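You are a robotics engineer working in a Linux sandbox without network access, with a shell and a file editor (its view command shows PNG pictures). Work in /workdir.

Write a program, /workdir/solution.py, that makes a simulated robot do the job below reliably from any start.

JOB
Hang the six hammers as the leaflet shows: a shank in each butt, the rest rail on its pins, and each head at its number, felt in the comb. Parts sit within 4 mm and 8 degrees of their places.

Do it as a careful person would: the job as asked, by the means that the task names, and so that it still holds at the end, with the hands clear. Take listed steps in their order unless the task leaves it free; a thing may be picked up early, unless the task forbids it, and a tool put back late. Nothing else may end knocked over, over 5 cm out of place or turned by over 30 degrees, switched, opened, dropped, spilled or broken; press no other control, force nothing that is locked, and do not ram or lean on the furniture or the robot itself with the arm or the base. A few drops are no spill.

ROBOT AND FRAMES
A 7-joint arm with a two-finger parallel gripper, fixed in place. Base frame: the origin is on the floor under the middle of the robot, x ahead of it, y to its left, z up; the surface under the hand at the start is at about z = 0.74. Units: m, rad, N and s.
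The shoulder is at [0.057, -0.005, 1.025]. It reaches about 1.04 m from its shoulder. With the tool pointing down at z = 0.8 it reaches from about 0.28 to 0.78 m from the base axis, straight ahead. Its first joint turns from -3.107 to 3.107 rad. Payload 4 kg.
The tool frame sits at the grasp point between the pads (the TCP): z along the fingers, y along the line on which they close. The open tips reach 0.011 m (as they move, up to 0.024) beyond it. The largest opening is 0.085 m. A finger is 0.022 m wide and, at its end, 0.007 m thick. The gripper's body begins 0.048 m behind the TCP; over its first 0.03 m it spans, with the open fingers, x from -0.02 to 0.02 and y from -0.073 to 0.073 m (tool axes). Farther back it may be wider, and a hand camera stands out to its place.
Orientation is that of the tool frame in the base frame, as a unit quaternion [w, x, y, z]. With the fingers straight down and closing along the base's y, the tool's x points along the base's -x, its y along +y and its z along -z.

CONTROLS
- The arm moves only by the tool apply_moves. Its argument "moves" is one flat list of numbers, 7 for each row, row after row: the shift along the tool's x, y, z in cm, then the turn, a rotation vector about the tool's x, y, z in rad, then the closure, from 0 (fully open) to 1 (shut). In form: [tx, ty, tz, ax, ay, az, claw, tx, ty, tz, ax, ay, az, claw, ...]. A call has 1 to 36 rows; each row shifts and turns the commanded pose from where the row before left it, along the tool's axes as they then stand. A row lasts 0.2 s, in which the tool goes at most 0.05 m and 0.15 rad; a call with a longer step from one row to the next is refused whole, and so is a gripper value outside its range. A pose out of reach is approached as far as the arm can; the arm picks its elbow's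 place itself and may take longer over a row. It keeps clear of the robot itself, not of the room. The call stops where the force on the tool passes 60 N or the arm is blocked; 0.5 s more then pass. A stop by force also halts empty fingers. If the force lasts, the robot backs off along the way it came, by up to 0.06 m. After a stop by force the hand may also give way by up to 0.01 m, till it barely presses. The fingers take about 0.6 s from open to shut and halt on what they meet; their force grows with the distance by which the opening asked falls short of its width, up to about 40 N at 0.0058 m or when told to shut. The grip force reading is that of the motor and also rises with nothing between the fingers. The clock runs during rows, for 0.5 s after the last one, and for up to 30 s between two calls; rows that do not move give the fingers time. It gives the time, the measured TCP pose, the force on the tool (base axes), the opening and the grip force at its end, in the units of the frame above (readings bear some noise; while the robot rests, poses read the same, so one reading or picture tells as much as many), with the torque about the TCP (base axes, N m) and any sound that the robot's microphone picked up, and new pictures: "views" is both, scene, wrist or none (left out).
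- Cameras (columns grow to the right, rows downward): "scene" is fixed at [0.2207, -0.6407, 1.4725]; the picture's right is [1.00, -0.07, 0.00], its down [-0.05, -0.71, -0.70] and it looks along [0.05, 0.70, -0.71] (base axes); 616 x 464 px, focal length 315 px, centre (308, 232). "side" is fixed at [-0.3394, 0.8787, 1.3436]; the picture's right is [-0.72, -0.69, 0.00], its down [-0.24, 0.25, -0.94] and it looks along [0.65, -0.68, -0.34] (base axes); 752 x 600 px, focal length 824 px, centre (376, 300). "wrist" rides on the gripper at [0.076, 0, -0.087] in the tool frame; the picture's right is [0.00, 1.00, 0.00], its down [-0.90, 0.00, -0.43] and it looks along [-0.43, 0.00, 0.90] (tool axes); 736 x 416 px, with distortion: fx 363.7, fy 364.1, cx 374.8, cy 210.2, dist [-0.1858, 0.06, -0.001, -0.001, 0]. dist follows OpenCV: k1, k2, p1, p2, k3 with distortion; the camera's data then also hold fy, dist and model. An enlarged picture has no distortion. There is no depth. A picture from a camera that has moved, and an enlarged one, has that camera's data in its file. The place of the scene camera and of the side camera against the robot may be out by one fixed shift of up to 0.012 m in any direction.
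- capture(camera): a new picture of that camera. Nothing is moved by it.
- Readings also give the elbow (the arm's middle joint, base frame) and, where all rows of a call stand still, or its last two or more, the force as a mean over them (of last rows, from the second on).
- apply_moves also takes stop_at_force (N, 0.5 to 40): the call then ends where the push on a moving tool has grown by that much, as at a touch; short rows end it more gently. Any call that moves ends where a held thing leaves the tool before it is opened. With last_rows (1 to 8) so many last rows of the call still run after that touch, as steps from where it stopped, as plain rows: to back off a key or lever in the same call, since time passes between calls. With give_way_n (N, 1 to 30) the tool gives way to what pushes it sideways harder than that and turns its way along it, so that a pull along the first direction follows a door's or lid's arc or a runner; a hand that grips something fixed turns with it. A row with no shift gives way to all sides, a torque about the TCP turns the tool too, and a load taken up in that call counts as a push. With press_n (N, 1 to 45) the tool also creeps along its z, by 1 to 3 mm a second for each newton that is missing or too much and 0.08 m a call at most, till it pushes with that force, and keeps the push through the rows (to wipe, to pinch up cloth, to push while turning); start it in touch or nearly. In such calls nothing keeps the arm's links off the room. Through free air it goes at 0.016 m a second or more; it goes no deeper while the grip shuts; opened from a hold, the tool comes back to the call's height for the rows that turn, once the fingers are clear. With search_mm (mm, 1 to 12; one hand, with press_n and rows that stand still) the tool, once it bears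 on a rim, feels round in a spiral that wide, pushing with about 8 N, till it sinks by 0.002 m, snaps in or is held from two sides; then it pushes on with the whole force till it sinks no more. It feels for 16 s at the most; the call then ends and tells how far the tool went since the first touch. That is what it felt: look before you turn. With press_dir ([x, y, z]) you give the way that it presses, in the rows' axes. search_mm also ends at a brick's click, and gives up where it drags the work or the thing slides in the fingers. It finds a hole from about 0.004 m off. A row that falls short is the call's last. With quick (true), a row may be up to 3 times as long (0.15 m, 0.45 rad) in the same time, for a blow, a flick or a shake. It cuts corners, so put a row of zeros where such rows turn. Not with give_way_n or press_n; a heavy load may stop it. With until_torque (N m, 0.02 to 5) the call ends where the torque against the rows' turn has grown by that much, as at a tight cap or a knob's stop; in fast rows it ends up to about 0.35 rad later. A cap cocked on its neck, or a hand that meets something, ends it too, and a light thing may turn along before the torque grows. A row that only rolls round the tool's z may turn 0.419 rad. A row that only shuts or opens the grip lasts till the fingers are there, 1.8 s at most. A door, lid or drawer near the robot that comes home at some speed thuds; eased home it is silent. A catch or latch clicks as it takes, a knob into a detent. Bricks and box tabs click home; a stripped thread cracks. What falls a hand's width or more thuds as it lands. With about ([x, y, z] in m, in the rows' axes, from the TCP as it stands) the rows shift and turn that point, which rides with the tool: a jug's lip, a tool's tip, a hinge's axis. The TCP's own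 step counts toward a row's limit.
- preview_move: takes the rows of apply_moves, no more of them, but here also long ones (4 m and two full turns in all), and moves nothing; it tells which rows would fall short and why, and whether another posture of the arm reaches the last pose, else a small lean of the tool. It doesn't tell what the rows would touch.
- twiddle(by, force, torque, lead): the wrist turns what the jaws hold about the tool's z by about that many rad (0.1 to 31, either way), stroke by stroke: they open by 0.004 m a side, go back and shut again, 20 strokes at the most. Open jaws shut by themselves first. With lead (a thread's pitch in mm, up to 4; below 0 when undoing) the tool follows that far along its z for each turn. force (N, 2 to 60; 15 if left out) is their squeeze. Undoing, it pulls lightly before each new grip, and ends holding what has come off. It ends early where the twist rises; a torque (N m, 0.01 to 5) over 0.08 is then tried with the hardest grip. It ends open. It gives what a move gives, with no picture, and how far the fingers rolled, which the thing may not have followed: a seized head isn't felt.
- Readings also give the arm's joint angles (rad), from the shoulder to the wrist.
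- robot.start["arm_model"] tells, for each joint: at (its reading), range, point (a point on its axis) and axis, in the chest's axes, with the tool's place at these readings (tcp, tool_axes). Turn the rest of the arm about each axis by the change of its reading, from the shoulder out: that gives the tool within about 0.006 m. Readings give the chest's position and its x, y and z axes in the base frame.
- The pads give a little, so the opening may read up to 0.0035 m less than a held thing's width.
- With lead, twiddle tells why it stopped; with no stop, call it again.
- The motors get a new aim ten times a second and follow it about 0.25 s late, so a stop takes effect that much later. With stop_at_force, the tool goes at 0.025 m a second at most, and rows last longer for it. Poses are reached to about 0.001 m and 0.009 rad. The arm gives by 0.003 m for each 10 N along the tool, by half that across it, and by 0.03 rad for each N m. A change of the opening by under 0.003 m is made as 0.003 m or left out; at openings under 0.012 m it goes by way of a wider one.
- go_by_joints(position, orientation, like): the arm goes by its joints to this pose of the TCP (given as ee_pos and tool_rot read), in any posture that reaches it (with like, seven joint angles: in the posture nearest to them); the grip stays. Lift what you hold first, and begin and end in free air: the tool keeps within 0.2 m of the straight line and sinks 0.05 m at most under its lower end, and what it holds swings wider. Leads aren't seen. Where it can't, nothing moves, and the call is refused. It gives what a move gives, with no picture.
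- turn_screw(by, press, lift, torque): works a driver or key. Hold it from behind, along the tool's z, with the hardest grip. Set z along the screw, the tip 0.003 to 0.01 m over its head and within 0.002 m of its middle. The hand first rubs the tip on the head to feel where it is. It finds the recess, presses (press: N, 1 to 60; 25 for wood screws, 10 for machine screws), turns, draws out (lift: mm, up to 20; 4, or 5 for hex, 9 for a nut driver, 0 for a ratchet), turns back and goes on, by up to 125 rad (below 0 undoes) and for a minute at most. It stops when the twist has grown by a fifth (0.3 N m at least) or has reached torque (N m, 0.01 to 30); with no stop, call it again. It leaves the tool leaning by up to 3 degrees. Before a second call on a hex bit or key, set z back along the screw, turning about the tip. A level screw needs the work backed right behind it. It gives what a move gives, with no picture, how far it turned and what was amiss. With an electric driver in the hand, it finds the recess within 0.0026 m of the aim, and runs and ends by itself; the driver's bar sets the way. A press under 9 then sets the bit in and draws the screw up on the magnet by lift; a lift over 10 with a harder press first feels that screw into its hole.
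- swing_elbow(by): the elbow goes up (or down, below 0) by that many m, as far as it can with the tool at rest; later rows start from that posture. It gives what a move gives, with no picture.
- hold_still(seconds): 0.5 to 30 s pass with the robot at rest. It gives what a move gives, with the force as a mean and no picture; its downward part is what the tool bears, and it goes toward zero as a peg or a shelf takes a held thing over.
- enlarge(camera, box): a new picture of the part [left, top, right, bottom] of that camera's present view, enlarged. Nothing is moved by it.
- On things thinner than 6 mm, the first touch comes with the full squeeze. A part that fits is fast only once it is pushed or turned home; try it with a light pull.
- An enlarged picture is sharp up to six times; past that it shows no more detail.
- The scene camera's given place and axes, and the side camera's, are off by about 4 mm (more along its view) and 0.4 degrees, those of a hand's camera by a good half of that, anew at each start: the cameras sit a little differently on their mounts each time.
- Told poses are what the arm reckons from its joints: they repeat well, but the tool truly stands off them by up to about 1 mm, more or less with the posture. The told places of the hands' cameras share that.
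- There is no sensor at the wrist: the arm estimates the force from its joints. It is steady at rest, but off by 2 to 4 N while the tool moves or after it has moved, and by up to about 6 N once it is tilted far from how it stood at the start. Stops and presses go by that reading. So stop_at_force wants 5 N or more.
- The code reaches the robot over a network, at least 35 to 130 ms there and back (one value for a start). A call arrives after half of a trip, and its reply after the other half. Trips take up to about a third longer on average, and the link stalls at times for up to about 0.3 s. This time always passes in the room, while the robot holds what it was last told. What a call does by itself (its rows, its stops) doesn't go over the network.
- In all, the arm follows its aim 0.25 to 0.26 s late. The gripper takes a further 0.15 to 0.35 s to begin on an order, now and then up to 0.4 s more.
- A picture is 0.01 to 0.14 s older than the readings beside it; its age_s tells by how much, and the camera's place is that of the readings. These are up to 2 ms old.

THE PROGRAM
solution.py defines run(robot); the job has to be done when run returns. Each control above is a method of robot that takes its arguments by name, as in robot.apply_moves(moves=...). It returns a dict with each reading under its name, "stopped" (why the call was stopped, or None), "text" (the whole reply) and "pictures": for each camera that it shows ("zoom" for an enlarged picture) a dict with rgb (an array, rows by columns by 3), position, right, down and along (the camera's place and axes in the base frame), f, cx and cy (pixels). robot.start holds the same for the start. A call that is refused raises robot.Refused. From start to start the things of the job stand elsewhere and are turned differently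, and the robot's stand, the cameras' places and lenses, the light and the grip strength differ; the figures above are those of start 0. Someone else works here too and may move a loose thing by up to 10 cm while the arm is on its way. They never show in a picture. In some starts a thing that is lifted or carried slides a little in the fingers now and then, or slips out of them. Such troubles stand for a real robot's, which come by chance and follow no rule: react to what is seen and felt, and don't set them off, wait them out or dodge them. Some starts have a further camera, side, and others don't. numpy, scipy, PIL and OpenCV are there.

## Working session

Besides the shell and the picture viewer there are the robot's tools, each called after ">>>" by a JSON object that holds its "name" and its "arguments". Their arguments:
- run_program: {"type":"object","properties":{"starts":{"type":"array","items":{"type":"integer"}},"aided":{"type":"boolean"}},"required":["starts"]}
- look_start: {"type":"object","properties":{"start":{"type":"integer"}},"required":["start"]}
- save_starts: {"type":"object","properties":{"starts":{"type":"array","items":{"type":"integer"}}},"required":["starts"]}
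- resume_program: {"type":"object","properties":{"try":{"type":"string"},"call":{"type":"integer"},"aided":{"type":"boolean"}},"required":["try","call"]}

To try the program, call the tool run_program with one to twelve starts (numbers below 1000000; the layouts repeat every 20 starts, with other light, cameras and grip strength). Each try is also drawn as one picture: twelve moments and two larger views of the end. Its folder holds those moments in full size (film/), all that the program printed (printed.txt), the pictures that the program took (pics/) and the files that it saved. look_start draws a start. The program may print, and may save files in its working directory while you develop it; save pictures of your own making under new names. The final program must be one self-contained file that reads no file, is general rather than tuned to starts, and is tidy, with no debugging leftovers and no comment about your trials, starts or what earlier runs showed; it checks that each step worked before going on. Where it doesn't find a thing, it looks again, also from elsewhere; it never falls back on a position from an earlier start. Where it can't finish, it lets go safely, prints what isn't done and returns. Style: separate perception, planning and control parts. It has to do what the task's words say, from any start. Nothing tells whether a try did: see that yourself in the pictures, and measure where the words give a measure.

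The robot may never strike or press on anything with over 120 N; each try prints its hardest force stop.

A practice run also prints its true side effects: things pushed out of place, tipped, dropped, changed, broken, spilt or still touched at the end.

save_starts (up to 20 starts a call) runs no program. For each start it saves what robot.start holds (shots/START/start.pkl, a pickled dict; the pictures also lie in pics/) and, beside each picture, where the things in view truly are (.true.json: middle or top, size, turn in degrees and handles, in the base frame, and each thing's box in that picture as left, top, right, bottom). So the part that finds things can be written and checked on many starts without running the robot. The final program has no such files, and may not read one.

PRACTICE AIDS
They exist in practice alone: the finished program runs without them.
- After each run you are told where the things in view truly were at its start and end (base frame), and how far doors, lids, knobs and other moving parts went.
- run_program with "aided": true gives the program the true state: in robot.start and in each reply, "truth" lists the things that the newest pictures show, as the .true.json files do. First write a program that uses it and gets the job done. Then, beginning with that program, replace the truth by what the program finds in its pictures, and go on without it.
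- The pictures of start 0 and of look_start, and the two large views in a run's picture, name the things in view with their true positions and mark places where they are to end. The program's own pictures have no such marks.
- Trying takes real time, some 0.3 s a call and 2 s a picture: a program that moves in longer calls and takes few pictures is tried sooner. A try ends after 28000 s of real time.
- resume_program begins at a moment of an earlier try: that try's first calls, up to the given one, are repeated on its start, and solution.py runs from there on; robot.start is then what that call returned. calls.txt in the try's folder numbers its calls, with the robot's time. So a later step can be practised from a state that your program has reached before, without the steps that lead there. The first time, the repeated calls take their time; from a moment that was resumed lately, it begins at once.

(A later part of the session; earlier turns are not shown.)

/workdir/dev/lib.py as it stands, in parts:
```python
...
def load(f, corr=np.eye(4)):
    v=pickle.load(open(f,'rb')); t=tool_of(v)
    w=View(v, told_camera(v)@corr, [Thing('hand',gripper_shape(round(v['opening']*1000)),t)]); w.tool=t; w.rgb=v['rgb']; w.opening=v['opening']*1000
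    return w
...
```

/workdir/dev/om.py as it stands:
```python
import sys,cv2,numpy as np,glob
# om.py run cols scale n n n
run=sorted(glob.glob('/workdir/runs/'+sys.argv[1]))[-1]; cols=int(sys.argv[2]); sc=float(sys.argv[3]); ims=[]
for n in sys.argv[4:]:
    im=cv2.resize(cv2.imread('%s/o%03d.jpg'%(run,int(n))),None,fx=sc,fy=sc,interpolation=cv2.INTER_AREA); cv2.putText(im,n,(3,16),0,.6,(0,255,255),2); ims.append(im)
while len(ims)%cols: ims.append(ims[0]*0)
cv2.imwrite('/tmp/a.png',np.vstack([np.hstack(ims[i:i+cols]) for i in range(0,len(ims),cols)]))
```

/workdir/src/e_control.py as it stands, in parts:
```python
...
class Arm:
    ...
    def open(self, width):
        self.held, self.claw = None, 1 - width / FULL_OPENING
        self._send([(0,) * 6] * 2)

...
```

>>> {"name": "run_program", "arguments": {"starts": [51,53,54,55,56,57,58,59,60,61,62,64], "aided": true}}

```text
start 51: the program ran to its end; ended at 462 s after 340 calls; force stops 0; side effects: none; picture: runs/017_start51/film.png
truly, at the start (base frame, m): hammer jig middle [0.658, 0.067, 0.828], turned -86.0 degrees; hammer shank middle [0.396, 0.286, 0.802], turned -76.0 degrees; felt hammer head middle [0.472, 0.1, 0.779], turned -92.0 degrees; hammer shank middle [0.442, 0.298, 0.802], turned -76.0 degrees; felt hammer head middle [0.468, -0.028, 0.779], turned -92.0 degrees; hammer shank middle [0.406, 0.247, 0.802], turned -76.0 degrees; felt hammer head middle [0.47, 0.036, 0.779], turned -92.0 degrees; hammer shank middle [0.452, 0.259, 0.802], turned -76.0 degrees; felt hammer head middle [0.473, 0.132, 0.779], turned -92.0 degrees; hammer shank middle [0.416, 0.208, 0.802], turned -76.0 degrees; felt hammer head middle [0.469, 0.004, 0.779], turned -92.0 degrees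; hammer shank middle [0.462, 0.22, 0.802], turned -76.0 degrees; felt hammer head middle [0.471, 0.068, 0.779], turned -92.0 degrees; hammer rest rail middle [0.524, -0.163, 0.748], turned 20.0 degrees; brass wing nut middle [0.645, -0.443, 0.822], turned -90.0 degrees; left pedal middle [0.597, -0.468, 0.779], turned -90.0 degrees
truly, at the end (base frame, m): hammer jig middle [0.658, 0.067, 0.828], turned -86.0 degrees; hammer shank middle [0.652, 0.083, 0.866], turned -106.0 degrees; felt hammer head middle [0.675, 0.148, 0.917], turned -86.0 degrees; hammer shank middle [0.659, -0.013, 0.866], turned -89.0 degrees; felt hammer head middle [0.677, 0.116, 0.917], turned -86.0 degrees; hammer shank middle [0.65, 0.114, 0.866], turned -100.0 degrees; felt hammer head middle [0.679, 0.084, 0.917], turned -86.0 degrees; hammer shank middle [0.657, 0.019, 0.866], turned -106.0 degrees; felt hammer head middle [0.681, 0.052, 0.917], turned -86.0 degrees; hammer shank middle [0.648, 0.146, 0.866], turned -99.0 degrees; felt hammer head middle [0.683, 0.02, 0.917], turned -86.0 degrees; hammer shank middle [0.654, 0.051, 0.866], turned -99.0 degrees; felt hammer head middle [0.685, -0.012, 0.917], turned -86.0 degrees; hammer rest rail middle [0.639, 0.066, 0.866], turned -86.0 degrees; head rack middle [0.467, 0.052, 0.761], turned -91.0 degrees; shank stand middle [0.429, 0.253, 0.755], turned -76.0 degrees
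end t=462 pics 83 calls 340

start 53: the program ran to its end; ended at 477 s after 332 calls; force stops 0; side effects: none; picture: runs/017_start53/film.png
truly, at the start (base frame, m): hammer jig middle [0.741, -0.093, 0.828], turned -86.0 degrees; hammer shank middle [0.509, 0.124, 0.802], turned -89.0 degrees; felt hammer head middle [0.552, -0.081, 0.779], turned -78.0 degrees; hammer shank middle [0.557, 0.124, 0.802], turned -89.0 degrees; felt hammer head middle [0.579, -0.206, 0.779], turned -78.0 degrees; hammer shank middle [0.51, 0.084, 0.802], turned -89.0 degrees; felt hammer head middle [0.566, -0.143, 0.779], turned -78.0 degrees; hammer shank middle [0.558, 0.084, 0.802], turned -89.0 degrees; felt hammer head middle [0.546, -0.05, 0.779], turned -78.0 degrees; hammer shank middle [0.51, 0.044, 0.802], turned -89.0 degrees; felt hammer head middle [0.573, -0.175, 0.779], turned -78.0 degrees; hammer shank middle [0.558, 0.044, 0.802], turned -89.0 degrees; felt hammer head middle [0.559, -0.112, 0.779], turned -78.0 degrees; hammer rest rail middle [0.761, -0.287, 0.748], turned 8.0 degrees; shank stand middle [0.534, 0.084, 0.755], turned -89.0 degrees
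truly, at the end (base frame, m): hammer jig middle [0.741, -0.093, 0.828], turned -86.0 degrees; hammer shank middle [0.734, -0.077, 0.866], turned -111.0 degrees; felt hammer head middle [0.757, -0.012, 0.917], turned -86.0 degrees; hammer shank middle [0.741, -0.173, 0.866], turned -134.0 degrees; felt hammer head middle [0.759, -0.043, 0.917], turned -86.0 degrees; hammer shank middle [0.732, -0.045, 0.866], turned -101.0 degrees; felt hammer head middle [0.761, -0.076, 0.917], turned -86.0 degrees; hammer shank middle [0.739, -0.141, 0.867], turned -98.0 degrees; felt hammer head middle [0.763, -0.107, 0.917], turned -86.0 degrees; hammer shank middle [0.73, -0.013, 0.866], turned -97.0 degrees; felt hammer head middle [0.766, -0.139, 0.917], turned -85.0 degrees; hammer shank middle [0.737, -0.109, 0.866], turned -103.0 degrees; felt hammer head middle [0.768, -0.171, 0.917], turned -86.0 degrees; hammer rest rail middle [0.721, -0.094, 0.866], turned -86.0 degrees; head rack middle [0.558, -0.129, 0.761], turned -78.0 degrees; shank stand middle [0.533, 0.084, 0.755], turned -89.0 degrees
end t=477 pics 81 calls 332

start 54: the program ran to its end; ended at 479 s after 354 calls; force stops 0; side effects: none; picture: runs/017_start54/film.png
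truly, at the start (base frame, m): hammer jig middle [0.722, 0.047, 0.828], turned 76.0 degrees; hammer shank middle [0.496, 0.27, 0.802], turned -96.0 degrees; felt hammer head middle [0.486, 0.066, 0.779], turned -82.0 degrees; hammer shank middle [0.543, 0.265, 0.802], turned -96.0 degrees; felt hammer head middle [0.504, -0.06, 0.779], turned -82.0 degrees; hammer shank middle [0.492, 0.23, 0.802], turned -96.0 degrees; felt hammer head middle [0.495, 0.003, 0.779], turned -82.0 degrees; hammer shank middle [0.539, 0.225, 0.802], turned -96.0 degrees; felt hammer head middle [0.481, 0.098, 0.779], turned -82.0 degrees; hammer shank middle [0.488, 0.19, 0.802], turned -96.0 degrees; felt hammer head middle [0.499, -0.029, 0.779], turned -82.0 degrees; hammer shank middle [0.535, 0.186, 0.802], turned -96.0 degrees; felt hammer head middle [0.49, 0.035, 0.779], turned -82.0 degrees; hammer rest rail middle [0.641, -0.226, 0.748], turned 14.0 degrees; shank stand middle [0.516, 0.228, 0.755], turned -96.0 degrees; head rack middle [0.488, 0.018, 0.761], turned -82.0 degrees
truly, at the end (base frame, m): hammer jig middle [0.722, 0.047, 0.828], turned 76.0 degrees; hammer shank middle [0.723, 0.03, 0.866], turned -124.0 degrees; felt hammer head middle [0.682, -0.026, 0.917], turned 76.0 degrees; hammer shank middle [0.747, 0.123, 0.866], turned -115.0 degrees; felt hammer head middle [0.689, 0.006, 0.917], turned 76.0 degrees; hammer shank middle [0.715, -0.001, 0.867], turned -123.0 degrees; felt hammer head middle [0.698, 0.037, 0.917], turned 75.0 degrees; hammer shank middle [0.739, 0.092, 0.866], turned -115.0 degrees; felt hammer head middle [0.705, 0.068, 0.917], turned 76.0 degrees; hammer shank middle [0.707, -0.032, 0.866], turned -122.0 degrees; felt hammer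 head middle [0.713, 0.099, 0.917], turned 75.0 degrees; hammer shank middle [0.731, 0.061, 0.866], turned -113.0 degrees; felt hammer head middle [0.721, 0.13, 0.917], turned 75.0 degrees; hammer rest rail middle [0.741, 0.041, 0.866], turned 76.0 degrees; head rack middle [0.488, 0.018, 0.761], turned -81.0 degrees; leaflet middle [0.952, 0.045, 0.873], turned -87.0 degrees
end t=479 pics 91 calls 354

start 55: the program ran to its end; ended at 460 s after 330 calls; force stops 0; side effects: none; picture: runs/017_start55/film.png
truly, at the start (base frame, m): hammer jig middle [0.61, 0.071, 0.828], turned 96.0 degrees; hammer shank middle [0.374, 0.25, 0.802], turned -97.0 degrees; felt hammer head middle [0.422, -0.07, 0.779], turned -102.0 degrees; hammer shank middle [0.421, 0.244, 0.802], turned -97.0 degrees; felt hammer head middle [0.395, -0.195, 0.779], turned -102.0 degrees; hammer shank middle [0.369, 0.21, 0.802], turned -97.0 degrees; felt hammer head middle [0.408, -0.132, 0.779], turned -102.0 degrees; hammer shank middle [0.417, 0.204, 0.802], turned -97.0 degrees; felt hammer head middle [0.429, -0.039, 0.779], turned -102.0 degrees; hammer shank middle [0.364, 0.17, 0.802], turned -97.0 degrees; felt hammer head middle [0.401, -0.164, 0.779], turned -102.0 degrees; hammer shank middle [0.412, 0.164, 0.802], turned -97.0 degrees; felt hammer head middle [0.415, -0.101, 0.779], turned -102.0 degrees; hammer rest rail middle [0.59, -0.219, 0.748], turned -133.0 degrees; shank stand middle [0.393, 0.207, 0.755], turned -97.0 degrees; wing nut middle [0.497, 0.476, 0.749], turned -90.0 degrees
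truly, at the end (base frame, m): hammer jig middle [0.61, 0.071, 0.828], turned 96.0 degrees; hammer shank middle [0.613, 0.088, 0.866], turned -126.0 degrees; felt hammer head middle [0.597, -0.01, 0.917], turned 96.0 degrees; hammer shank middle [0.606, 0.152, 0.866], turned -116.0 degrees; felt hammer head middle [0.594, 0.021, 0.917], turned 96.0 degrees; hammer shank middle [0.62, 0.024, 0.866], turned -129.0 degrees; felt hammer head middle [0.59, 0.054, 0.917], turned 96.0 degrees; hammer shank middle [0.609, 0.12, 0.867], turned -115.0 degrees; felt hammer head middle [0.587, 0.085, 0.917], turned 96.0 degrees; hammer shank middle [0.623, -0.007, 0.867], turned -127.0 degrees; felt hammer head middle [0.582, 0.117, 0.917], turned 96.0 degrees; hammer shank middle [0.616, 0.056, 0.866], turned -118.0 degrees; felt hammer head middle [0.58, 0.149, 0.917], turned 96.0 degrees; hammer rest rail middle [0.629, 0.073, 0.866], turned 96.0 degrees; leaflet middle [0.829, 0.017, 0.873], turned -89.0 degrees; shank stand middle [0.393, 0.207, 0.755], turned -97.0 degrees
end t=460 pics 84 calls 330

start 56: the program ran to its end; ended at 526 s after 354 calls; force stops 0; side effects: none; picture: runs/017_start56/film.png
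truly, at the start (base frame, m): hammer jig middle [0.647, -0.027, 0.828], turned -100.0 degrees; hammer shank middle [0.435, 0.243, 0.802], turned -104.0 degrees; felt hammer head middle [0.47, -0.046, 0.779], turned -84.0 degrees; hammer shank middle [0.481, 0.231, 0.802], turned -104.0 degrees; felt hammer head middle [0.483, -0.173, 0.779], turned -84.0 degrees; hammer shank middle [0.425, 0.204, 0.802], turned -104.0 degrees; felt hammer head middle [0.476, -0.11, 0.779], turned -84.0 degrees; hammer shank middle [0.471, 0.192, 0.802], turned -104.0 degrees; felt hammer head middle [0.467, -0.014, 0.779], turned -84.0 degrees; hammer shank middle [0.415, 0.165, 0.802], turned -104.0 degrees; felt hammer head middle [0.48, -0.142, 0.779], turned -84.0 degrees; hammer shank middle [0.461, 0.153, 0.802], turned -104.0 degrees; felt hammer head middle [0.473, -0.078, 0.779], turned -84.0 degrees; hammer rest rail middle [0.589, -0.311, 0.748], turned -10.0 degrees; head rack middle [0.471, -0.094, 0.761], turned -84.0 degrees
truly, at the end (base frame, m): hammer jig middle [0.656, -0.025, 0.828], turned -98.0 degrees; hammer shank middle [0.649, -0.04, 0.866], turned -139.0 degrees; felt hammer head middle [0.688, 0.052, 0.917], turned -97.0 degrees; hammer shank middle [0.64, -0.103, 0.866], turned -141.0 degrees; felt hammer head middle [0.684, 0.02, 0.917], turned -98.0 degrees; hammer shank middle [0.658, 0.024, 0.867], turned -130.0 degrees; felt hammer head middle [0.68, -0.012, 0.917], turned -98.0 degrees; hammer shank middle [0.644, -0.071, 0.866], turned -134.0 degrees; felt hammer head middle [0.676, -0.044, 0.917], turned -98.0 degrees; hammer shank middle [0.661, 0.055, 0.866], turned -113.0 degrees; felt hammer head middle [0.67, -0.075, 0.917], turned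 -98.0 degrees; hammer shank middle [0.653, -0.008, 0.866], turned -104.0 degrees; felt hammer head middle [0.666, -0.106, 0.917], turned -98.0 degrees; hammer rest rail middle [0.637, -0.022, 0.866], turned -98.0 degrees; head rack middle [0.47, -0.095, 0.761], turned -84.0 degrees; leaflet middle [0.896, 0.056, 0.873], turned -94.0 degrees
t=307 pic 56 call 214 setback: the head 1 does not go home
end t=526 pics 87 calls 354

start 57: the program ran to its end; ended at 443 s after 334 calls; force stops 0; side effects: none; picture: runs/017_start57/film.png
truly, at the start (base frame, m): hammer jig middle [0.741, -0.115, 0.828], turned -84.0 degrees; hammer shank middle [0.6, 0.149, 0.802], turned -84.0 degrees; felt hammer head middle [0.558, -0.142, 0.779], turned -87.0 degrees; hammer shank middle [0.647, 0.154, 0.802], turned -84.0 degrees; felt hammer head middle [0.564, -0.27, 0.779], turned -87.0 degrees; hammer shank middle [0.604, 0.109, 0.802], turned -84.0 degrees; felt hammer head middle [0.561, -0.206, 0.779], turned -87.0 degrees; hammer shank middle [0.651, 0.114, 0.802], turned -84.0 degrees; felt hammer head middle [0.557, -0.11, 0.779], turned -87.0 degrees; hammer shank middle [0.608, 0.069, 0.802], turned -84.0 degrees; felt hammer head middle [0.563, -0.238, 0.779], turned -87.0 degrees; hammer shank middle [0.655, 0.074, 0.802], turned -84.0 degrees; felt hammer head middle [0.56, -0.174, 0.779], turned -87.0 degrees; hammer rest rail middle [0.747, -0.386, 0.748], turned 19.0 degrees; head rack middle [0.556, -0.19, 0.761], turned -87.0 degrees
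truly, at the end (base frame, m): hammer jig middle [0.741, -0.115, 0.828], turned -84.0 degrees; hammer shank middle [0.734, -0.099, 0.866], turned -83.0 degrees; felt hammer head middle [0.754, -0.033, 0.917], turned -84.0 degrees; hammer shank middle [0.744, -0.195, 0.866], turned -115.0 degrees; felt hammer head middle [0.757, -0.064, 0.917], turned -84.0 degrees; hammer shank middle [0.731, -0.067, 0.866], turned -100.0 degrees; felt hammer head middle [0.761, -0.096, 0.917], turned -84.0 degrees; hammer shank middle [0.74, -0.163, 0.867], turned -107.0 degrees; felt hammer head middle [0.764, -0.128, 0.917], turned -84.0 degrees; hammer shank middle [0.728, -0.036, 0.866], turned -95.0 degrees; felt hammer head middle [0.766, -0.161, 0.917], turned -84.0 degrees; hammer shank middle [0.737, -0.131, 0.866], turned -101.0 degrees; felt hammer head middle [0.77, -0.192, 0.917], turned -84.0 degrees; hammer rest rail middle [0.721, -0.116, 0.866], turned -84.0 degrees; head rack middle [0.557, -0.192, 0.761], turned -87.0 degrees; shank stand middle [0.627, 0.111, 0.755], turned -84.0 degrees
end t=443 pics 84 calls 334

start 58: the program ran to its end; ended at 494 s after 345 calls; force stops 0; side effects: none; picture: runs/017_start58/film.png
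truly, at the start (base frame, m): hammer jig middle [0.67, 0.118, 0.828], turned -89.0 degrees; hammer shank middle [0.421, 0.289, 0.802], turned -77.0 degrees; felt hammer head middle [0.435, 0.068, 0.779], turned -79.0 degrees; hammer shank middle [0.468, 0.3, 0.802], turned -77.0 degrees; felt hammer head middle [0.46, -0.058, 0.779], turned -79.0 degrees; hammer shank middle [0.43, 0.25, 0.802], turned -77.0 degrees; felt hammer head middle [0.447, 0.005, 0.779], turned -79.0 degrees; hammer shank middle [0.476, 0.261, 0.802], turned -77.0 degrees; felt hammer head middle [0.429, 0.099, 0.779], turned -79.0 degrees; hammer shank middle [0.438, 0.211, 0.802], turned -77.0 degrees; felt hammer head middle [0.454, -0.026, 0.779], turned -79.0 degrees; hammer shank middle [0.485, 0.222, 0.802], turned -77.0 degrees; felt hammer head middle [0.441, 0.037, 0.779], turned -79.0 degrees; hammer rest rail middle [0.497, -0.149, 0.748], turned -174.0 degrees; shank stand middle [0.453, 0.256, 0.755], turned -77.0 degrees; head rack middle [0.44, 0.02, 0.761], turned -79.0 degrees
truly, at the end (base frame, m): hammer jig middle [0.67, 0.118, 0.828], turned -89.0 degrees; hammer shank middle [0.665, 0.134, 0.866], turned -104.0 degrees; felt hammer head middle [0.691, 0.198, 0.917], turned -89.0 degrees; hammer shank middle [0.666, 0.038, 0.866], turned -109.0 degrees; felt hammer head middle [0.691, 0.166, 0.917], turned -89.0 degrees; hammer shank middle [0.664, 0.166, 0.866], turned -97.0 degrees; felt hammer head middle [0.691, 0.134, 0.917], turned -90.0 degrees; hammer shank middle [0.665, 0.07, 0.866], turned -103.0 degrees; felt hammer head middle [0.692, 0.102, 0.917], turned -89.0 degrees; hammer shank middle [0.664, 0.198, 0.866], turned -89.0 degrees; felt hammer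 head middle [0.692, 0.07, 0.917], turned -89.0 degrees; hammer shank middle [0.665, 0.102, 0.866], turned -96.0 degrees; felt hammer head middle [0.693, 0.038, 0.917], turned -90.0 degrees; hammer rest rail middle [0.65, 0.117, 0.866], turned -89.0 degrees; head rack middle [0.441, 0.019, 0.761], turned -79.0 degrees; leaflet middle [0.916, 0.02, 0.873], turned -86.0 degrees
end t=494 pics 85 calls 345

start 59: the program ran to its end; ended at 494 s after 338 calls; force stops 0; side effects: none; picture: runs/017_start59/film.png
truly, at the start (base frame, m): hammer jig middle [0.727, -0.014, 0.828], turned 89.0 degrees; hammer shank middle [0.542, 0.192, 0.802], turned -100.0 degrees; felt hammer head middle [0.579, -0.104, 0.779], turned -96.0 degrees; hammer shank middle [0.589, 0.184, 0.802], turned -100.0 degrees; felt hammer head middle [0.565, -0.232, 0.779], turned -96.0 degrees; hammer shank middle [0.535, 0.153, 0.802], turned -100.0 degrees; felt hammer head middle [0.572, -0.168, 0.779], turned -96.0 degrees; hammer shank middle [0.582, 0.144, 0.802], turned -100.0 degrees; felt hammer head middle [0.582, -0.073, 0.779], turned -96.0 degrees; hammer shank middle [0.528, 0.113, 0.802], turned -100.0 degrees; felt hammer head middle [0.569, -0.2, 0.779], turned -96.0 degrees; hammer shank middle [0.575, 0.105, 0.802], turned -100.0 degrees; felt hammer head middle [0.576, -0.136, 0.779], turned -96.0 degrees; hammer rest rail middle [0.725, -0.307, 0.748], turned -176.0 degrees; shank stand middle [0.559, 0.148, 0.755], turned -100.0 degrees
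truly, at the end (base frame, m): hammer jig middle [0.727, -0.014, 0.828], turned 89.0 degrees; hammer shank middle [0.731, -0.03, 0.866], turned -125.0 degrees; felt hammer head middle [0.703, -0.094, 0.917], turned 89.0 degrees; hammer shank middle [0.733, 0.066, 0.866], turned -113.0 degrees; felt hammer head middle [0.704, -0.062, 0.917], turned 89.0 degrees; hammer shank middle [0.731, -0.062, 0.866], turned -124.0 degrees; felt hammer head middle [0.705, -0.03, 0.917], turned 89.0 degrees; hammer shank middle [0.732, 0.034, 0.866], turned -111.0 degrees; felt hammer head middle [0.705, 0.002, 0.917], turned 88.0 degrees; hammer shank middle [0.73, -0.094, 0.866], turned -122.0 degrees; felt hammer head middle [0.705, 0.034, 0.917], turned 89.0 degrees; hammer shank middle [0.732, 0.002, 0.866], turned -111.0 degrees; felt hammer head middle [0.707, 0.066, 0.917], turned 89.0 degrees; hammer rest rail middle [0.746, -0.014, 0.866], turned 89.0 degrees; shank stand middle [0.558, 0.149, 0.755], turned -100.0 degrees; head rack middle [0.57, -0.151, 0.761], turned -96.0 degrees
end t=494 pics 83 calls 338

start 60: the program ran to its end; ended at 471 s after 351 calls; force stops 0; side effects: none; picture: runs/017_start60/film.png
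truly, at the start (base frame, m): hammer jig middle [0.609, 0.059, 0.828], turned -76.0 degrees; hammer shank middle [0.346, 0.266, 0.802], turned -85.0 degrees; felt hammer head middle [0.413, 0.067, 0.779], turned -93.0 degrees; hammer shank middle [0.394, 0.27, 0.802], turned -85.0 degrees; felt hammer head middle [0.407, -0.061, 0.779], turned -93.0 degrees; hammer shank middle [0.35, 0.226, 0.802], turned -85.0 degrees; felt hammer head middle [0.41, 0.003, 0.779], turned -93.0 degrees; hammer shank middle [0.398, 0.231, 0.802], turned -85.0 degrees; felt hammer head middle [0.415, 0.099, 0.779], turned -93.0 degrees; hammer shank middle [0.354, 0.186, 0.802], turned -85.0 degrees; felt hammer head middle [0.408, -0.029, 0.779], turned -93.0 degrees; hammer shank middle [0.402, 0.191, 0.802], turned -85.0 degrees; felt hammer head middle [0.412, 0.035, 0.779], turned -93.0 degrees; hammer rest rail middle [0.609, -0.236, 0.748], turned 176.0 degrees; brass wing nut middle [0.595, -0.443, 0.822], turned -90.0 degrees; left pedal middle [0.547, -0.468, 0.779], turned -90.0 degrees
truly, at the end (base frame, m): hammer jig middle [0.609, 0.059, 0.828], turned -76.0 degrees; hammer shank middle [0.601, 0.074, 0.866], turned -120.0 degrees; felt hammer head middle [0.612, 0.143, 0.917], turned -76.0 degrees; hammer shank middle [0.623, -0.02, 0.866], turned -126.0 degrees; felt hammer head middle [0.619, 0.111, 0.917], turned -77.0 degrees; hammer shank middle [0.593, 0.105, 0.866], turned -112.0 degrees; felt hammer head middle [0.627, 0.08, 0.917], turned -77.0 degrees; hammer shank middle [0.615, 0.012, 0.867], turned -118.0 degrees; felt hammer head middle [0.634, 0.049, 0.917], turned -77.0 degrees; hammer shank middle [0.586, 0.136, 0.866], turned -102.0 degrees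; felt hammer head middle [0.64, 0.018, 0.917], turned -76.0 degrees; hammer shank middle [0.608, 0.043, 0.866], turned -110.0 degrees; felt hammer head middle [0.649, -0.013, 0.917], turned -76.0 degrees; hammer rest rail middle [0.591, 0.055, 0.866], turned -76.0 degrees; head rack middle [0.407, 0.02, 0.761], turned -93.0 degrees; leaflet middle [0.858, 0.011, 0.873], turned -91.0 degrees
end t=470 pics 85 calls 351

start 61: the program ran to its end; ended at 494 s after 329 calls; force stops 0; side effects: none; picture: runs/017_start61/film.png
truly, at the start (base frame, m): hammer jig middle [0.72, 0.107, 0.828], turned -77.0 degrees; hammer shank middle [0.503, 0.344, 0.802], turned -92.0 degrees; felt hammer head middle [0.524, 0.096, 0.779], turned -111.0 degrees; hammer shank middle [0.551, 0.343, 0.802], turned -92.0 degrees; felt hammer head middle [0.477, -0.023, 0.779], turned -111.0 degrees; hammer shank middle [0.502, 0.304, 0.802], turned -92.0 degrees; felt hammer head middle [0.501, 0.036, 0.779], turned -111.0 degrees; hammer shank middle [0.55, 0.303, 0.802], turned -92.0 degrees; felt hammer head middle [0.535, 0.126, 0.779], turned -111.0 degrees; hammer shank middle [0.5, 0.264, 0.802], turned -92.0 degrees; felt hammer head middle [0.489, 0.007, 0.779], turned -111.0 degrees; hammer shank middle [0.548, 0.263, 0.802], turned -92.0 degrees; felt hammer head middle [0.512, 0.066, 0.779], turned -111.0 degrees; hammer rest rail middle [0.603, -0.134, 0.748], turned 19.0 degrees; shank stand middle [0.526, 0.303, 0.755], turned -92.0 degrees; head rack middle [0.503, 0.053, 0.761], turned -111.0 degrees
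truly, at the end (base frame, m): hammer jig middle [0.72, 0.107, 0.828], turned -77.0 degrees; hammer shank middle [0.719, 0.09, 0.866], turned -122.0 degrees; felt hammer head middle [0.723, 0.19, 0.917], turned -77.0 degrees; hammer shank middle [0.733, 0.028, 0.866], turned -125.0 degrees; felt hammer head middle [0.731, 0.159, 0.917], turned -77.0 degrees; hammer shank middle [0.705, 0.153, 0.867], turned -114.0 degrees; felt hammer head middle [0.738, 0.127, 0.917], turned -77.0 degrees; hammer shank middle [0.726, 0.059, 0.866], turned -119.0 degrees; felt hammer head middle [0.745, 0.096, 0.917], turned -77.0 degrees; hammer shank middle [0.697, 0.184, 0.866], turned -106.0 degrees; felt hammer head middle [0.752, 0.065, 0.917], turned -77.0 degrees; hammer shank middle [0.712, 0.121, 0.866], turned -110.0 degrees; felt hammer head middle [0.759, 0.034, 0.917], turned -77.0 degrees; hammer rest rail middle [0.702, 0.103, 0.866], turned -77.0 degrees; head rack middle [0.503, 0.054, 0.761], turned -111.0 degrees; leaflet middle [0.959, 0.054, 0.873], turned -92.0 degrees
end t=494 pics 81 calls 329

start 62: the program ran to its end; ended at 472 s after 331 calls; force stops 0; side effects: none; picture: runs/017_start62/film.png
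truly, at the start (base frame, m): hammer jig middle [0.685, 0.03, 0.828], turned -79.0 degrees; hammer shank middle [0.469, 0.186, 0.802], turned -96.0 degrees; felt hammer head middle [0.447, -0.012, 0.779], turned -71.0 degrees; hammer shank middle [0.517, 0.181, 0.802], turned -96.0 degrees; felt hammer head middle [0.489, -0.133, 0.779], turned -71.0 degrees; hammer shank middle [0.465, 0.147, 0.802], turned -96.0 degrees; felt hammer head middle [0.468, -0.073, 0.779], turned -71.0 degrees; hammer shank middle [0.513, 0.141, 0.802], turned -96.0 degrees; felt hammer head middle [0.436, 0.018, 0.779], turned -71.0 degrees; hammer shank middle [0.461, 0.107, 0.802], turned -96.0 degrees; felt hammer head middle [0.478, -0.103, 0.779], turned -71.0 degrees; hammer shank middle [0.508, 0.102, 0.802], turned -96.0 degrees; felt hammer head middle [0.457, -0.043, 0.779], turned -71.0 degrees; hammer rest rail middle [0.608, -0.35, 0.748], turned -167.0 degrees; shank stand middle [0.489, 0.144, 0.755], turned -96.0 degrees; head rack middle [0.459, -0.059, 0.761], turned -71.0 degrees
truly, at the end (base frame, m): hammer jig middle [0.685, 0.03, 0.828], turned -79.0 degrees; hammer shank middle [0.677, 0.045, 0.866], turned -120.0 degrees; felt hammer head middle [0.69, 0.113, 0.917], turned -79.0 degrees; hammer shank middle [0.695, -0.049, 0.866], turned -123.0 degrees; felt hammer head middle [0.697, 0.081, 0.917], turned -79.0 degrees; hammer shank middle [0.671, 0.076, 0.866], turned -116.0 degrees; felt hammer head middle [0.703, 0.05, 0.917], turned -79.0 degrees; hammer shank middle [0.689, -0.018, 0.866], turned -116.0 degrees; felt hammer head middle [0.711, 0.018, 0.917], turned -79.0 degrees; hammer shank middle [0.665, 0.108, 0.866], turned -99.0 degrees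; felt hammer head middle [0.715, -0.014, 0.917], turned -79.0 degrees; hammer shank middle [0.684, 0.013, 0.867], turned -107.0 degrees; felt hammer head middle [0.722, -0.044, 0.917], turned -79.0 degrees; hammer rest rail middle [0.666, 0.026, 0.866], turned -79.0 degrees; shank stand middle [0.487, 0.144, 0.755], turned -96.0 degrees; head rack middle [0.458, -0.058, 0.761], turned -71.0 degrees
end t=472 pics 82 calls 331

start 64: the program ran to its end; ended at 476 s after 317 calls; force stops 0; side effects: none; picture: runs/017_start64/film.png
truly, at the start (base frame, m): hammer jig middle [0.677, 0.0, 0.828], turned 88.0 degrees; hammer shank middle [0.373, 0.187, 0.802], turned -104.0 degrees; felt hammer head middle [0.481, -0.021, 0.779], turned -118.0 degrees; hammer shank middle [0.42, 0.175, 0.802], turned -104.0 degrees; felt hammer head middle [0.421, -0.134, 0.779], turned -118.0 degrees; hammer shank middle [0.363, 0.148, 0.802], turned -104.0 degrees; felt hammer head middle [0.451, -0.078, 0.779], turned -118.0 degrees; hammer shank middle [0.41, 0.136, 0.802], turned -104.0 degrees; felt hammer head middle [0.496, 0.007, 0.779], turned -118.0 degrees; hammer shank middle [0.353, 0.109, 0.802], turned -104.0 degrees; felt hammer head middle [0.436, -0.106, 0.779], turned -118.0 degrees; hammer shank middle [0.4, 0.097, 0.802], turned -104.0 degrees; felt hammer head middle [0.466, -0.049, 0.779], turned -118.0 degrees; hammer rest rail middle [0.621, -0.325, 0.748], turned -7.0 degrees; shank stand middle [0.387, 0.142, 0.755], turned -104.0 degrees; head rack middle [0.455, -0.062, 0.761], turned -118.0 degrees
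truly, at the end (base frame, m): hammer jig middle [0.677, 0.0, 0.828], turned 88.0 degrees; hammer shank middle [0.682, 0.016, 0.866], turned -134.0 degrees; felt hammer head middle [0.653, -0.08, 0.917], turned 88.0 degrees; hammer shank middle [0.684, 0.08, 0.866], turned -122.0 degrees; felt hammer head middle [0.653, -0.047, 0.917], turned 88.0 degrees; hammer shank middle [0.679, -0.048, 0.867], turned -135.0 degrees; felt hammer head middle [0.654, -0.015, 0.917], turned 88.0 degrees; hammer shank middle [0.684, 0.048, 0.866], turned -120.0 degrees; felt hammer head middle [0.656, 0.017, 0.917], turned 88.0 degrees; hammer shank middle [0.679, -0.08, 0.866], turned -133.0 degrees; felt hammer head middle [0.658, 0.049, 0.917], turned 88.0 degrees; hammer shank middle [0.681, -0.016, 0.866], turned -121.0 degrees; felt hammer head middle [0.658, 0.081, 0.917], turned 88.0 degrees; hammer rest rail middle [0.57, -0.188, 0.748], turned 0.0 degrees; leaflet middle [0.875, -0.003, 0.873], turned -91.0 degrees; head rack middle [0.455, -0.061, 0.761], turned -118.0 degrees
t=223 pic 45 call 163 setback: the rest rail slipped out of the fingers
end t=476 pics 79 calls 317
```

```bash
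cd /workdir; grep -n "SETBACK" runs/017_*/log.txt; echo; grep -n -B22 -A12 "SETBACK" runs/017_start64/log.txt | cut -c1-200; echo; grep -n -B24 -A22 "SETBACK" runs/017_start56/log.txt | cut -c1-200
```

```text
runs/017_start56/log.txt:375:!! SETBACK the head 1 does not go home
runs/017_start64/log.txt:290:!! SETBACK the rest rail slipped out of the fingers

268-  mv 2   [686.1  78.9 909.3] F [-0.2 -1.2 -0.1] op 16.1 S657 q7 -0.17   
269-  mv 10 g [685.5  79.1 953.3] F [-0.4 -0.6 -1.6] op 16.1 S671 q7 -0.17   
270-PIC 43 f=835 t=195 call 149
271-   fit jig    q=0.70 [ 0.2 -0.1  0.1] [-0.  -0.  -0.1] 1
272-   fit jig    q=0.73 [-0.7 -3.   3.5] [ 0.  -0.1  0.4] aside
273-   fit shank  q=0.66 [ 0.  -0.   0.2] [-0.3 -0.3 -0. ] 2
274-== fetch_rail
275-  mv 2   [685.4  79.1 952.9] F [-0.5 -0.6 -1.6] op 36.1 S671 q7 -0.17   
276-  mv 21   [ 608.4 -317.3  974.7] F [ 0.9 -1.6 -2.6] op 36.1 S686 q7 2.73   
277-PIC 44 f=363 t=202 call 153
278-   fit t rail q=0.66 [0.4 0.4 0.2] [-0.1  0.   0.1] 1
279-  mv 36   [ 531.1 -313.8  966.4] F [-0.1 -3.   0. ] op 36.1 S560 q7 -1.48   
280-  mv 11   [ 517.  -313.9  793. ] F [ 0.1 -1.7  0.3] op 36.1 S486 q7 -1.86   
281-PIC 45 f=363 t=213 call 156
282-   fit t rail q=0.78 [-0.5 -1.2  1.8] [-0.  -0.  -0.3] 1
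283-  mv 2   [ 516.7 -314.4  792.7] F [-0.4 -0.1  0.1] op 36.1 S488 q7 -1.86   
284-  mv 2   [ 515.4 -315.1  792.9] F [-0.7  0.5 -0.7] op 36.1 S488 q7 -1.86   
285-  mv 6 g [ 516.4 -314.2  769.4] F [-0.6 -2.1 -1.1] op 36.1 S484 q7 -1.81   
286-  mv 2 g [ 516.2 -314.6  769.9] F [ 0.  -1.8 -0.7] op 36.1 S486 q7 -1.82   
287-  mv 2   [ 516.2 -314.6  769.9] F [ 0.  -1.8 -0.7] op 19.6 S485 q7 -1.82   
288-  mv 6   [ 516.4 -314.   790.6] F [ 0.7 -2.  -1.3] op 19.6 S488 q7 -1.87 held@jig [-329.8   44.8   28.4] [ -0.3   0.4 -95. ]  
289-  mv 14   [ 448.  -132.2  977.4] F [ 0.5 -3.  -0.3] op 0.0 S414 q7 -2.63 held@jig [-151.5  119.6  216.8] [ -0.7   0.  -95. ] stopped in row 9: the held thing left th 
290:!! SETBACK the rest rail slipped out of the fingers
291-  mv 2   [ 448.2 -132.2  977.6] F [ 0.4 -2.7 -1.2] op 29.9 S415 q7 -2.62   
292-  mv 8   [ 447.6 -131.7 1007.2] F [-2.6 -2.  -1.4] op 29.9 S434 q7 -2.70   
293-  mv 36   [ 422.5 -111.4 1065.5] F [-0.3 -1.1 -0.9] op 29.9 S507 q7 1.96   
294-  mv 8   [ 417.4 -107.9 1075.7] F [ 1.1 -2.8 -2.1] op 29.9 S518 q7 2.77   
295-PIC 46 f=363 t=237 call 168
296-TRUTH [(' rail', [0.57, -0.188, 0.748], 0.0, 0)]
297-  mv 36   [ 411.3 -134.2 1075.9] F [-0.5 -0.7 -1.9] op 29.9 S521 q7 -1.81   
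298-  mv 7   [ 410.1 -137.6 1075.7] F [-0.4 -0.8  0.1] op 29.9 S520 q7 -2.46   
299-PIC 47 f=363 t=246 call 171
300-TRUTH [(' rail', [0.57, -0.188, 0.748], 0.0, 0)]
301-== read_heads
302-  mv 36   [449.6 -75.3 980.6] F [ 0.8 -1.  -0.3] op 29.9 S480 q7 2.03   

351-  mv 36   [602.4  23.9 965.5] F [-0.2 -0.4  1.5] op 10.5 S596 q7 1.38 held@jig [-45.4 -51.9 215.8] [  0.3   0.1 -88.2]  
352-  mv 13   [659.7  52.4 965.4] F [-0.9 -0.5  1. ] op 10.5 S650 q7 2.74 held@jig [-80.6  -2.3 215.5] [ 0.1 -0.1  0.1]  
353-PIC 53 f=363 t=296 call 202
354-   fit jig    q=0.64 [-2.8  9.   0.2] [-0.  -0.2  1.9] 1
355-  mv 2   [666.1  53.4 959.2] F [-0.7  0.6  0.7] op 10.5 S654 q7 2.77 held@jig [-79.3  -2.8 209.2] [0.  0.1 0.2]  
356-PIC 54 f=380 t=297 call 204
357-   fit jig    q=0.74 [-0.1  0.5  0.2] [ 0.  0. -0.] 1
358-   fit jig    q=0.66 [ 0.4  8.9 -7.9] [-0.3 -0.4  0.4] aside
359-   fit shank  q=0.74 [-0. -0.  0.] [ 1.1  0.2 -0. ] 2
360-   hold head 1 q=0.68 [-0.   1.9 -2.4] [-25.9   0.1   0. ] 2
361-   TRUE-est [-0.4 -0.7 -1.9] tilt 26 est 25.7
362-  mv 5 g [655.6  56.1 944.3] F [ 0.3 -0.6  1.4] op 10.5 S508 q7 2.40 held@jig [-80.6  -7.1 192.7] [-0.3 -0.1 -0. ]  
363-  mv 3 g [656.1  55.4 937.3] F [0.1 0.8 1.4] op 10.5 S502 q7 2.38 held@jig [-80.   -6.4 185.7] [0.4 0.1 0.1]  
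364-PIC 55 f=945 t=301 call 208
365-   fit jig    q=0.65 [ 0.   8.7 -7.4] [-0.3 -0.4  0.4] aside
366-   hold head 1 q=0.80 [-0.1  0.5 -0.1] [ 0.2  0.  -0.3] 2
367-   TRUE-est [ 0.3 -0.5 -2.2] tilt 1 est 0.8
368-  mv 2 g [655.1  55.5 937.2] F [0.7 2.3 0.7] op 10.5 S505 q7 2.40 held@jig [-80.1  -7.1 185.4] [-0.1  0.  -0.1]  
369-PIC 56 f=959 t=303 call 211
370-   fit jig    q=0.66 [ 0.3  8.9 -7.8] [-0.4 -0.4  0.4] aside
371-   hold head 1 q=0.79 [-0.   0.4 -0.2] [ 0.1 -0.1 -0.4] 2
372-   TRUE-est [-0.7 -0.9 -1.6] tilt 0 est 0.1
373-  mv 12 g [655.8  55.2 936.3] F [-1.3  2.8  1.5] op 10.5 S505 q7 2.39 held@jig [-79.9  -5.9 184.3] [-0.  -0.  -0.4] stopped in row 6: the force on the tool  
374-  mv 3   [654.8  55.4 940.3] F [-1.4  2.1 -1.4] op 10.5 S507 q7 2.40 held@jig [-80.   -6.9 188.3] [-0.3  0.1 -0.4]  
375:!! SETBACK the head 1 does not go home
376-== place_head 0
377-  mv 4   [654.7  54.7 970.3] F [-1.1 -0.1  0.9] op 10.5 S517 q7 2.45 held@jig [-79.2  -6.8 218.3] [ 0.1 -0.3 -0.4]  
378-PIC 57 f=363 t=309 call 216
379-   fit jig    q=0.69 [-0.2 -1.1 -0.1] [ 0.1 -0.1  0. ] 1
380-  mv 2   [653.8  56.  960.8] F [-1.6 -0.2  1.7] op 10.5 S512 q7 2.44 held@jig [-80.   -6.6 209.1] [ 0.  -0.2  0.2]  
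381-PIC 58 f=347 t=310 call 218
382-   fit jig    q=0.73 [0.1 0.5 0.1] [0.1 0.  0.1] 1
383-   fit jig    q=0.65 [ 0.6  9.6 -7.8] [-0.5 -0.3  0.3] aside
384-   fit shank  q=0.59 [-0.  0.  0.] [-0.3 -0.1 -0. ] 2
385-   hold head 1 q=0.81 [ 0.1 -1.2  0.5] [-0.1 -0.2  0.1] 2
386-   TRUE-est [ 0.2 -0.3 -1.7] tilt 0 est 0.4
387-  mv 5 g [656.8  55.3 942.6] F [-0.1 -0.4  2. ] op 10.5 S506 q7 2.41 held@jig [-79.9  -4.8 191.3] [-0.1  0.1  0.2]  
388-  mv 3 g [657.3  55.4 938.3] F [0.2 0.  1.8] op 10.5 S505 q7 2.40 held@jig [-80.   -4.3 187. ] [-0.1  0.1 -0.3]  
389-PIC 59 f=926 t=314 call 222
390-   fit jig    q=0.66 [ 0.5  9.6 -7.7] [-0.5 -0.3  0.3] aside
391-   hold head 1 q=0.80 [-0.1  0.2 -0.1] [-0.2 -0.   0.1] 2
392-   TRUE-est [-0.5 -0.1 -2.1] tilt 1 est 0.1
393-  mv 12 g [658.   55.8 928.5] F [-1.   0.2  2.4] op 10.5 S499 q7 2.36 held@jig [-80.6  -3.5 177.1] [ 0.4  0.2 -0.2] stopped in row 11: the force on the tool 
394-== let_go jig 18 36
395-  mv 2   [657.4  55.7 927.9] F [-0.1  0.8  1.7] op 17.5 S500 q7 2.38   
396-  mv 9 g [657.5  55.4 964.3] F [-1.7 -0.1  0.1] op 17.5 S514 q7 2.44   
397-PIC 60 f=429 t=322 call 227
```

```bash
cd /workdir; cat > dev/slides.py <<'E'
import sys,glob,re,numpy as np
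for f in sorted(sum([glob.glob('/workdir/runs/%s/log.txt'%a) for a in sys.argv[1:]],[])):
    out=[]; step=''
    for l in open(f):
        if l.startswith('== '): step=l.split()[1]+''.join(l.split()[2:3])
        m=re.match(r'\s+(hold|fit) (.{6}) q=(\S+) \[(.*?)\] \[(.*?)\] (\S+)',l)
        if not m: continue
        d=np.array(m[4].split(),float); r=np.array(m[5].split(),float)
        if m[1]=='hold' and (np.linalg.norm(d)>3.5 or np.linalg.norm(r)>2.5): out.append('%s d%.0f r%.0f'%(step[6:],np.linalg.norm(d),np.linalg.norm(r)))
        if m[1]=='fit' and m[6]!='aside' and not step.startswith('find') and (np.linalg.norm(d[:2])>5 or float(m[3])<.42): out.append('[%s %s q%s d%.0f]'%(step,m[2].strip(),m[3],np.linalg.norm(d)))
    print(f.split('/')[-2],'; '.join(out))
E
python dev/slides.py '015*' '017*'; sed -n 318,352p runs/017_start56/log.txt | cut -c1-170
```

```text
015_start25 rail d6 r3; head2 d0 r5
015_start29 
017_start51 rail d6 r3; head1 d2 r19
017_start53 head2 d1 r3; head5 d2 r7
017_start54 
017_start55 
017_start56 [place_head0 jig q0.64 d9]; head0 d3 r26; head1 d4 r32
017_start57 rail d6 r3; head2 d1 r5
017_start58 shank5 d4 r1
017_start59 
017_start60 
017_start61 
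017_start62 shank1 d12 r1; rail d13 r8
017_start64 head2 d0 r3; head4 d1 r5; head5 d1 r9
   fit jig    q=0.65 [-0.4  0.1  0. ] [ 0.1  0.1 -0.1] 1
   fit jig    q=0.69 [ 1.2  9.5 -7.4] [-0.5 -0.5  0.3] aside
   hold t rail q=0.74 [ 0.3 -0.1 -0.1] [ 0.1  0.  -0.1] 2
   TRUE-est [-0.6 -1.6 -0.7] tilt 1 est 0.4
  mv 10 g [645.7  80.5 893.3] F [-1.3  0.5  1.9] op 19.6 S644 q7 1.10 held@jig [  0.2 -20.2 132.4] [-0.3 -0.   0.2]  
PIC 49 f=363 t=260 call 184
   fit jig    q=0.60 [1.  0.2 0.2] [ 0.1 -0.2 -0. ] 1
   fit jig    q=0.67 [ 0.3  9.3 -7.5] [-0.6 -0.2  0.4] aside
   hold t rail q=0.79 [ 0.  -0.1  0.1] [ 0.1 -0.1 -0.1] 2
   TRUE-est [-0.9 -1.  -1. ] tilt 1 est 0.2
== let_go jig 27 30
  mv 2   [645.9  80.5 893.8] F [-1.3  0.5  2.3] op 27.6 S644 q7 1.10   
  mv 8 g [645.7  80.7 923.7] F [-1.6 -0.2  0.8] op 27.6 S653 q7 1.12   
PIC 50 f=363 t=264 call 188
   fit jig    q=0.67 [-0.7 -0.5  0. ] [-0.1  0.2  0. ] 1
   fit jig    q=0.68 [ 1.   9.7 -7.7] [-0.4 -0.4  0.3] aside
   fit t rail q=0.73 [-0.3  0.2  0.1] [ 0.1 -0.1 -0.1] 2
== read_heads
  mv 35   [475.4 -95.5 919.4] F [ 0.1 -0.3  0.3] op 27.6 S472 q7 -2.25   
PIC 51 f=639 t=273 call 191
   fit d rack q=0.74 [-0.4 -0.5  0.9] [-0.2  0.7  0.1] 1
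== fetch_head 0
  mv 2   [475.4 -95.4 919.4] F [ 0.  -0.3  0.2] op 19.6 S472 q7 -2.25   
  mv 8   [445.7 -49.9 826.8] F [-0.7  1.1  1.6] op 19.2 S404 q7 -2.18   
PIC 52 f=518 t=277 call 194
   fit d rack q=0.84 [-0.2 -0.5  0.4] [-0.2  0.1 -0. ] 1
   fit head 1 q=0.84 [-0.  -0.   0.2] [0.4 0.2 0. ] 1
  mv 2   [445.9 -49.9 827.1] F [-0.9  0.8  1.9] op 19.2 S403 q7 -2.17   
  mv 9 g [445.9 -49.7 789.4] F [ 0.1 -0.2  0.9] op 19.2 S394 q7 -2.09   
  mv 2 g [446.  -49.6 789.6] F [ 0.2 -0.2  0.9] op 19.2 S394 q7 -2.09   
  mv 2   [446.  -49.6 789.6] F [ 0.2 -0.3  1. ] op 10.5 S394 q7 -2.09   
  mv 6 g [445.7 -49.9 811.8] F [ 0.5  0.2 -0.5] op 10.5 S398 q7 -2.14 held@jig [  56.6 -196.9   62.8] [ 0.2 -0.  15.3]  
== place_head 0
  mv 36   [602.4  23.9 965.5] F [-0.2 -0.4  1.5] op 10.5 S596 q7 1.38 held@jig [-45.4 -51.9 215.8] [  0.3   0.1 -88.2]  
  mv 13   [659.7  52.4 965.4] F [-0.9 -0.5  1. ] op 10.5 S650 q7 2.74 held@jig [-80.6  -2.3 215.5] [ 0.1 -0.1  0.1]  
```

```bash
cd /workdir; python - <<'E'
import pickle
for n in range(48,56):
    T=pickle.load(open('runs/017_start56/t%03d.pkl'%n,'rb'))
    print(n,[(t['centre'],t['yaw']) for t in T if t['name']=='hammer jig'], [t['centre'] for t in T if t['name']=='hammer rest rail'])
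E
sed -n 186,204p runs/017_start56/calls.txt | cut -c1-150; ls runs/017_start56/film; python dev/om.py 017_start56 2 1 50 51 52 53
```

```text
48 [([0.647, -0.027, 0.828], -100.0)] [[0.627, -0.023, 0.889]]
49 [([0.647, -0.027, 0.828], -100.0)] [[0.628, -0.023, 0.872]]
50 [([0.647, -0.027, 0.828], -100.0)] [[0.628, -0.023, 0.866]]
51 [([0.647, -0.027, 0.828], -100.0)] [[0.628, -0.023, 0.866]]
52 [([0.647, -0.027, 0.828], -100.0)] [[0.628, -0.023, 0.866]]
53 [([0.656, -0.025, 0.828], -98.0)] [[0.637, -0.022, 0.866]]
54 [([0.656, -0.025, 0.828], -98.0)] [[0.637, -0.022, 0.866]]
55 [([0.656, -0.025, 0.828], -98.0)] [[0.637, -0.022, 0.866]]
186 262.2 s apply_moves
187 264.4 s apply_moves
188 264.5 s capture
189 264.8 s enlarge
190 272.8 s apply_moves
191 272.9 s enlarge
192 274.5 s apply_moves
193 276.7 s apply_moves
194 276.8 s enlarge
195 278.0 s apply_moves
196 280.4 s apply_moves
197 281.4 s apply_moves
198 282.8 s apply_moves
199 284.6 s apply_moves
200 292.4 s apply_moves
201 295.8 s apply_moves
202 295.9 s capture
203 297.1 s apply_moves
204 297.2 s enlarge
00_0s.png
01_28s.png
02_52s.png
03_73s.png
04_99s.png
05_125s.png
06_170s.png
07_211s.png
08_273s.png
09_351s.png
10_439s.png
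11_526s.png
```

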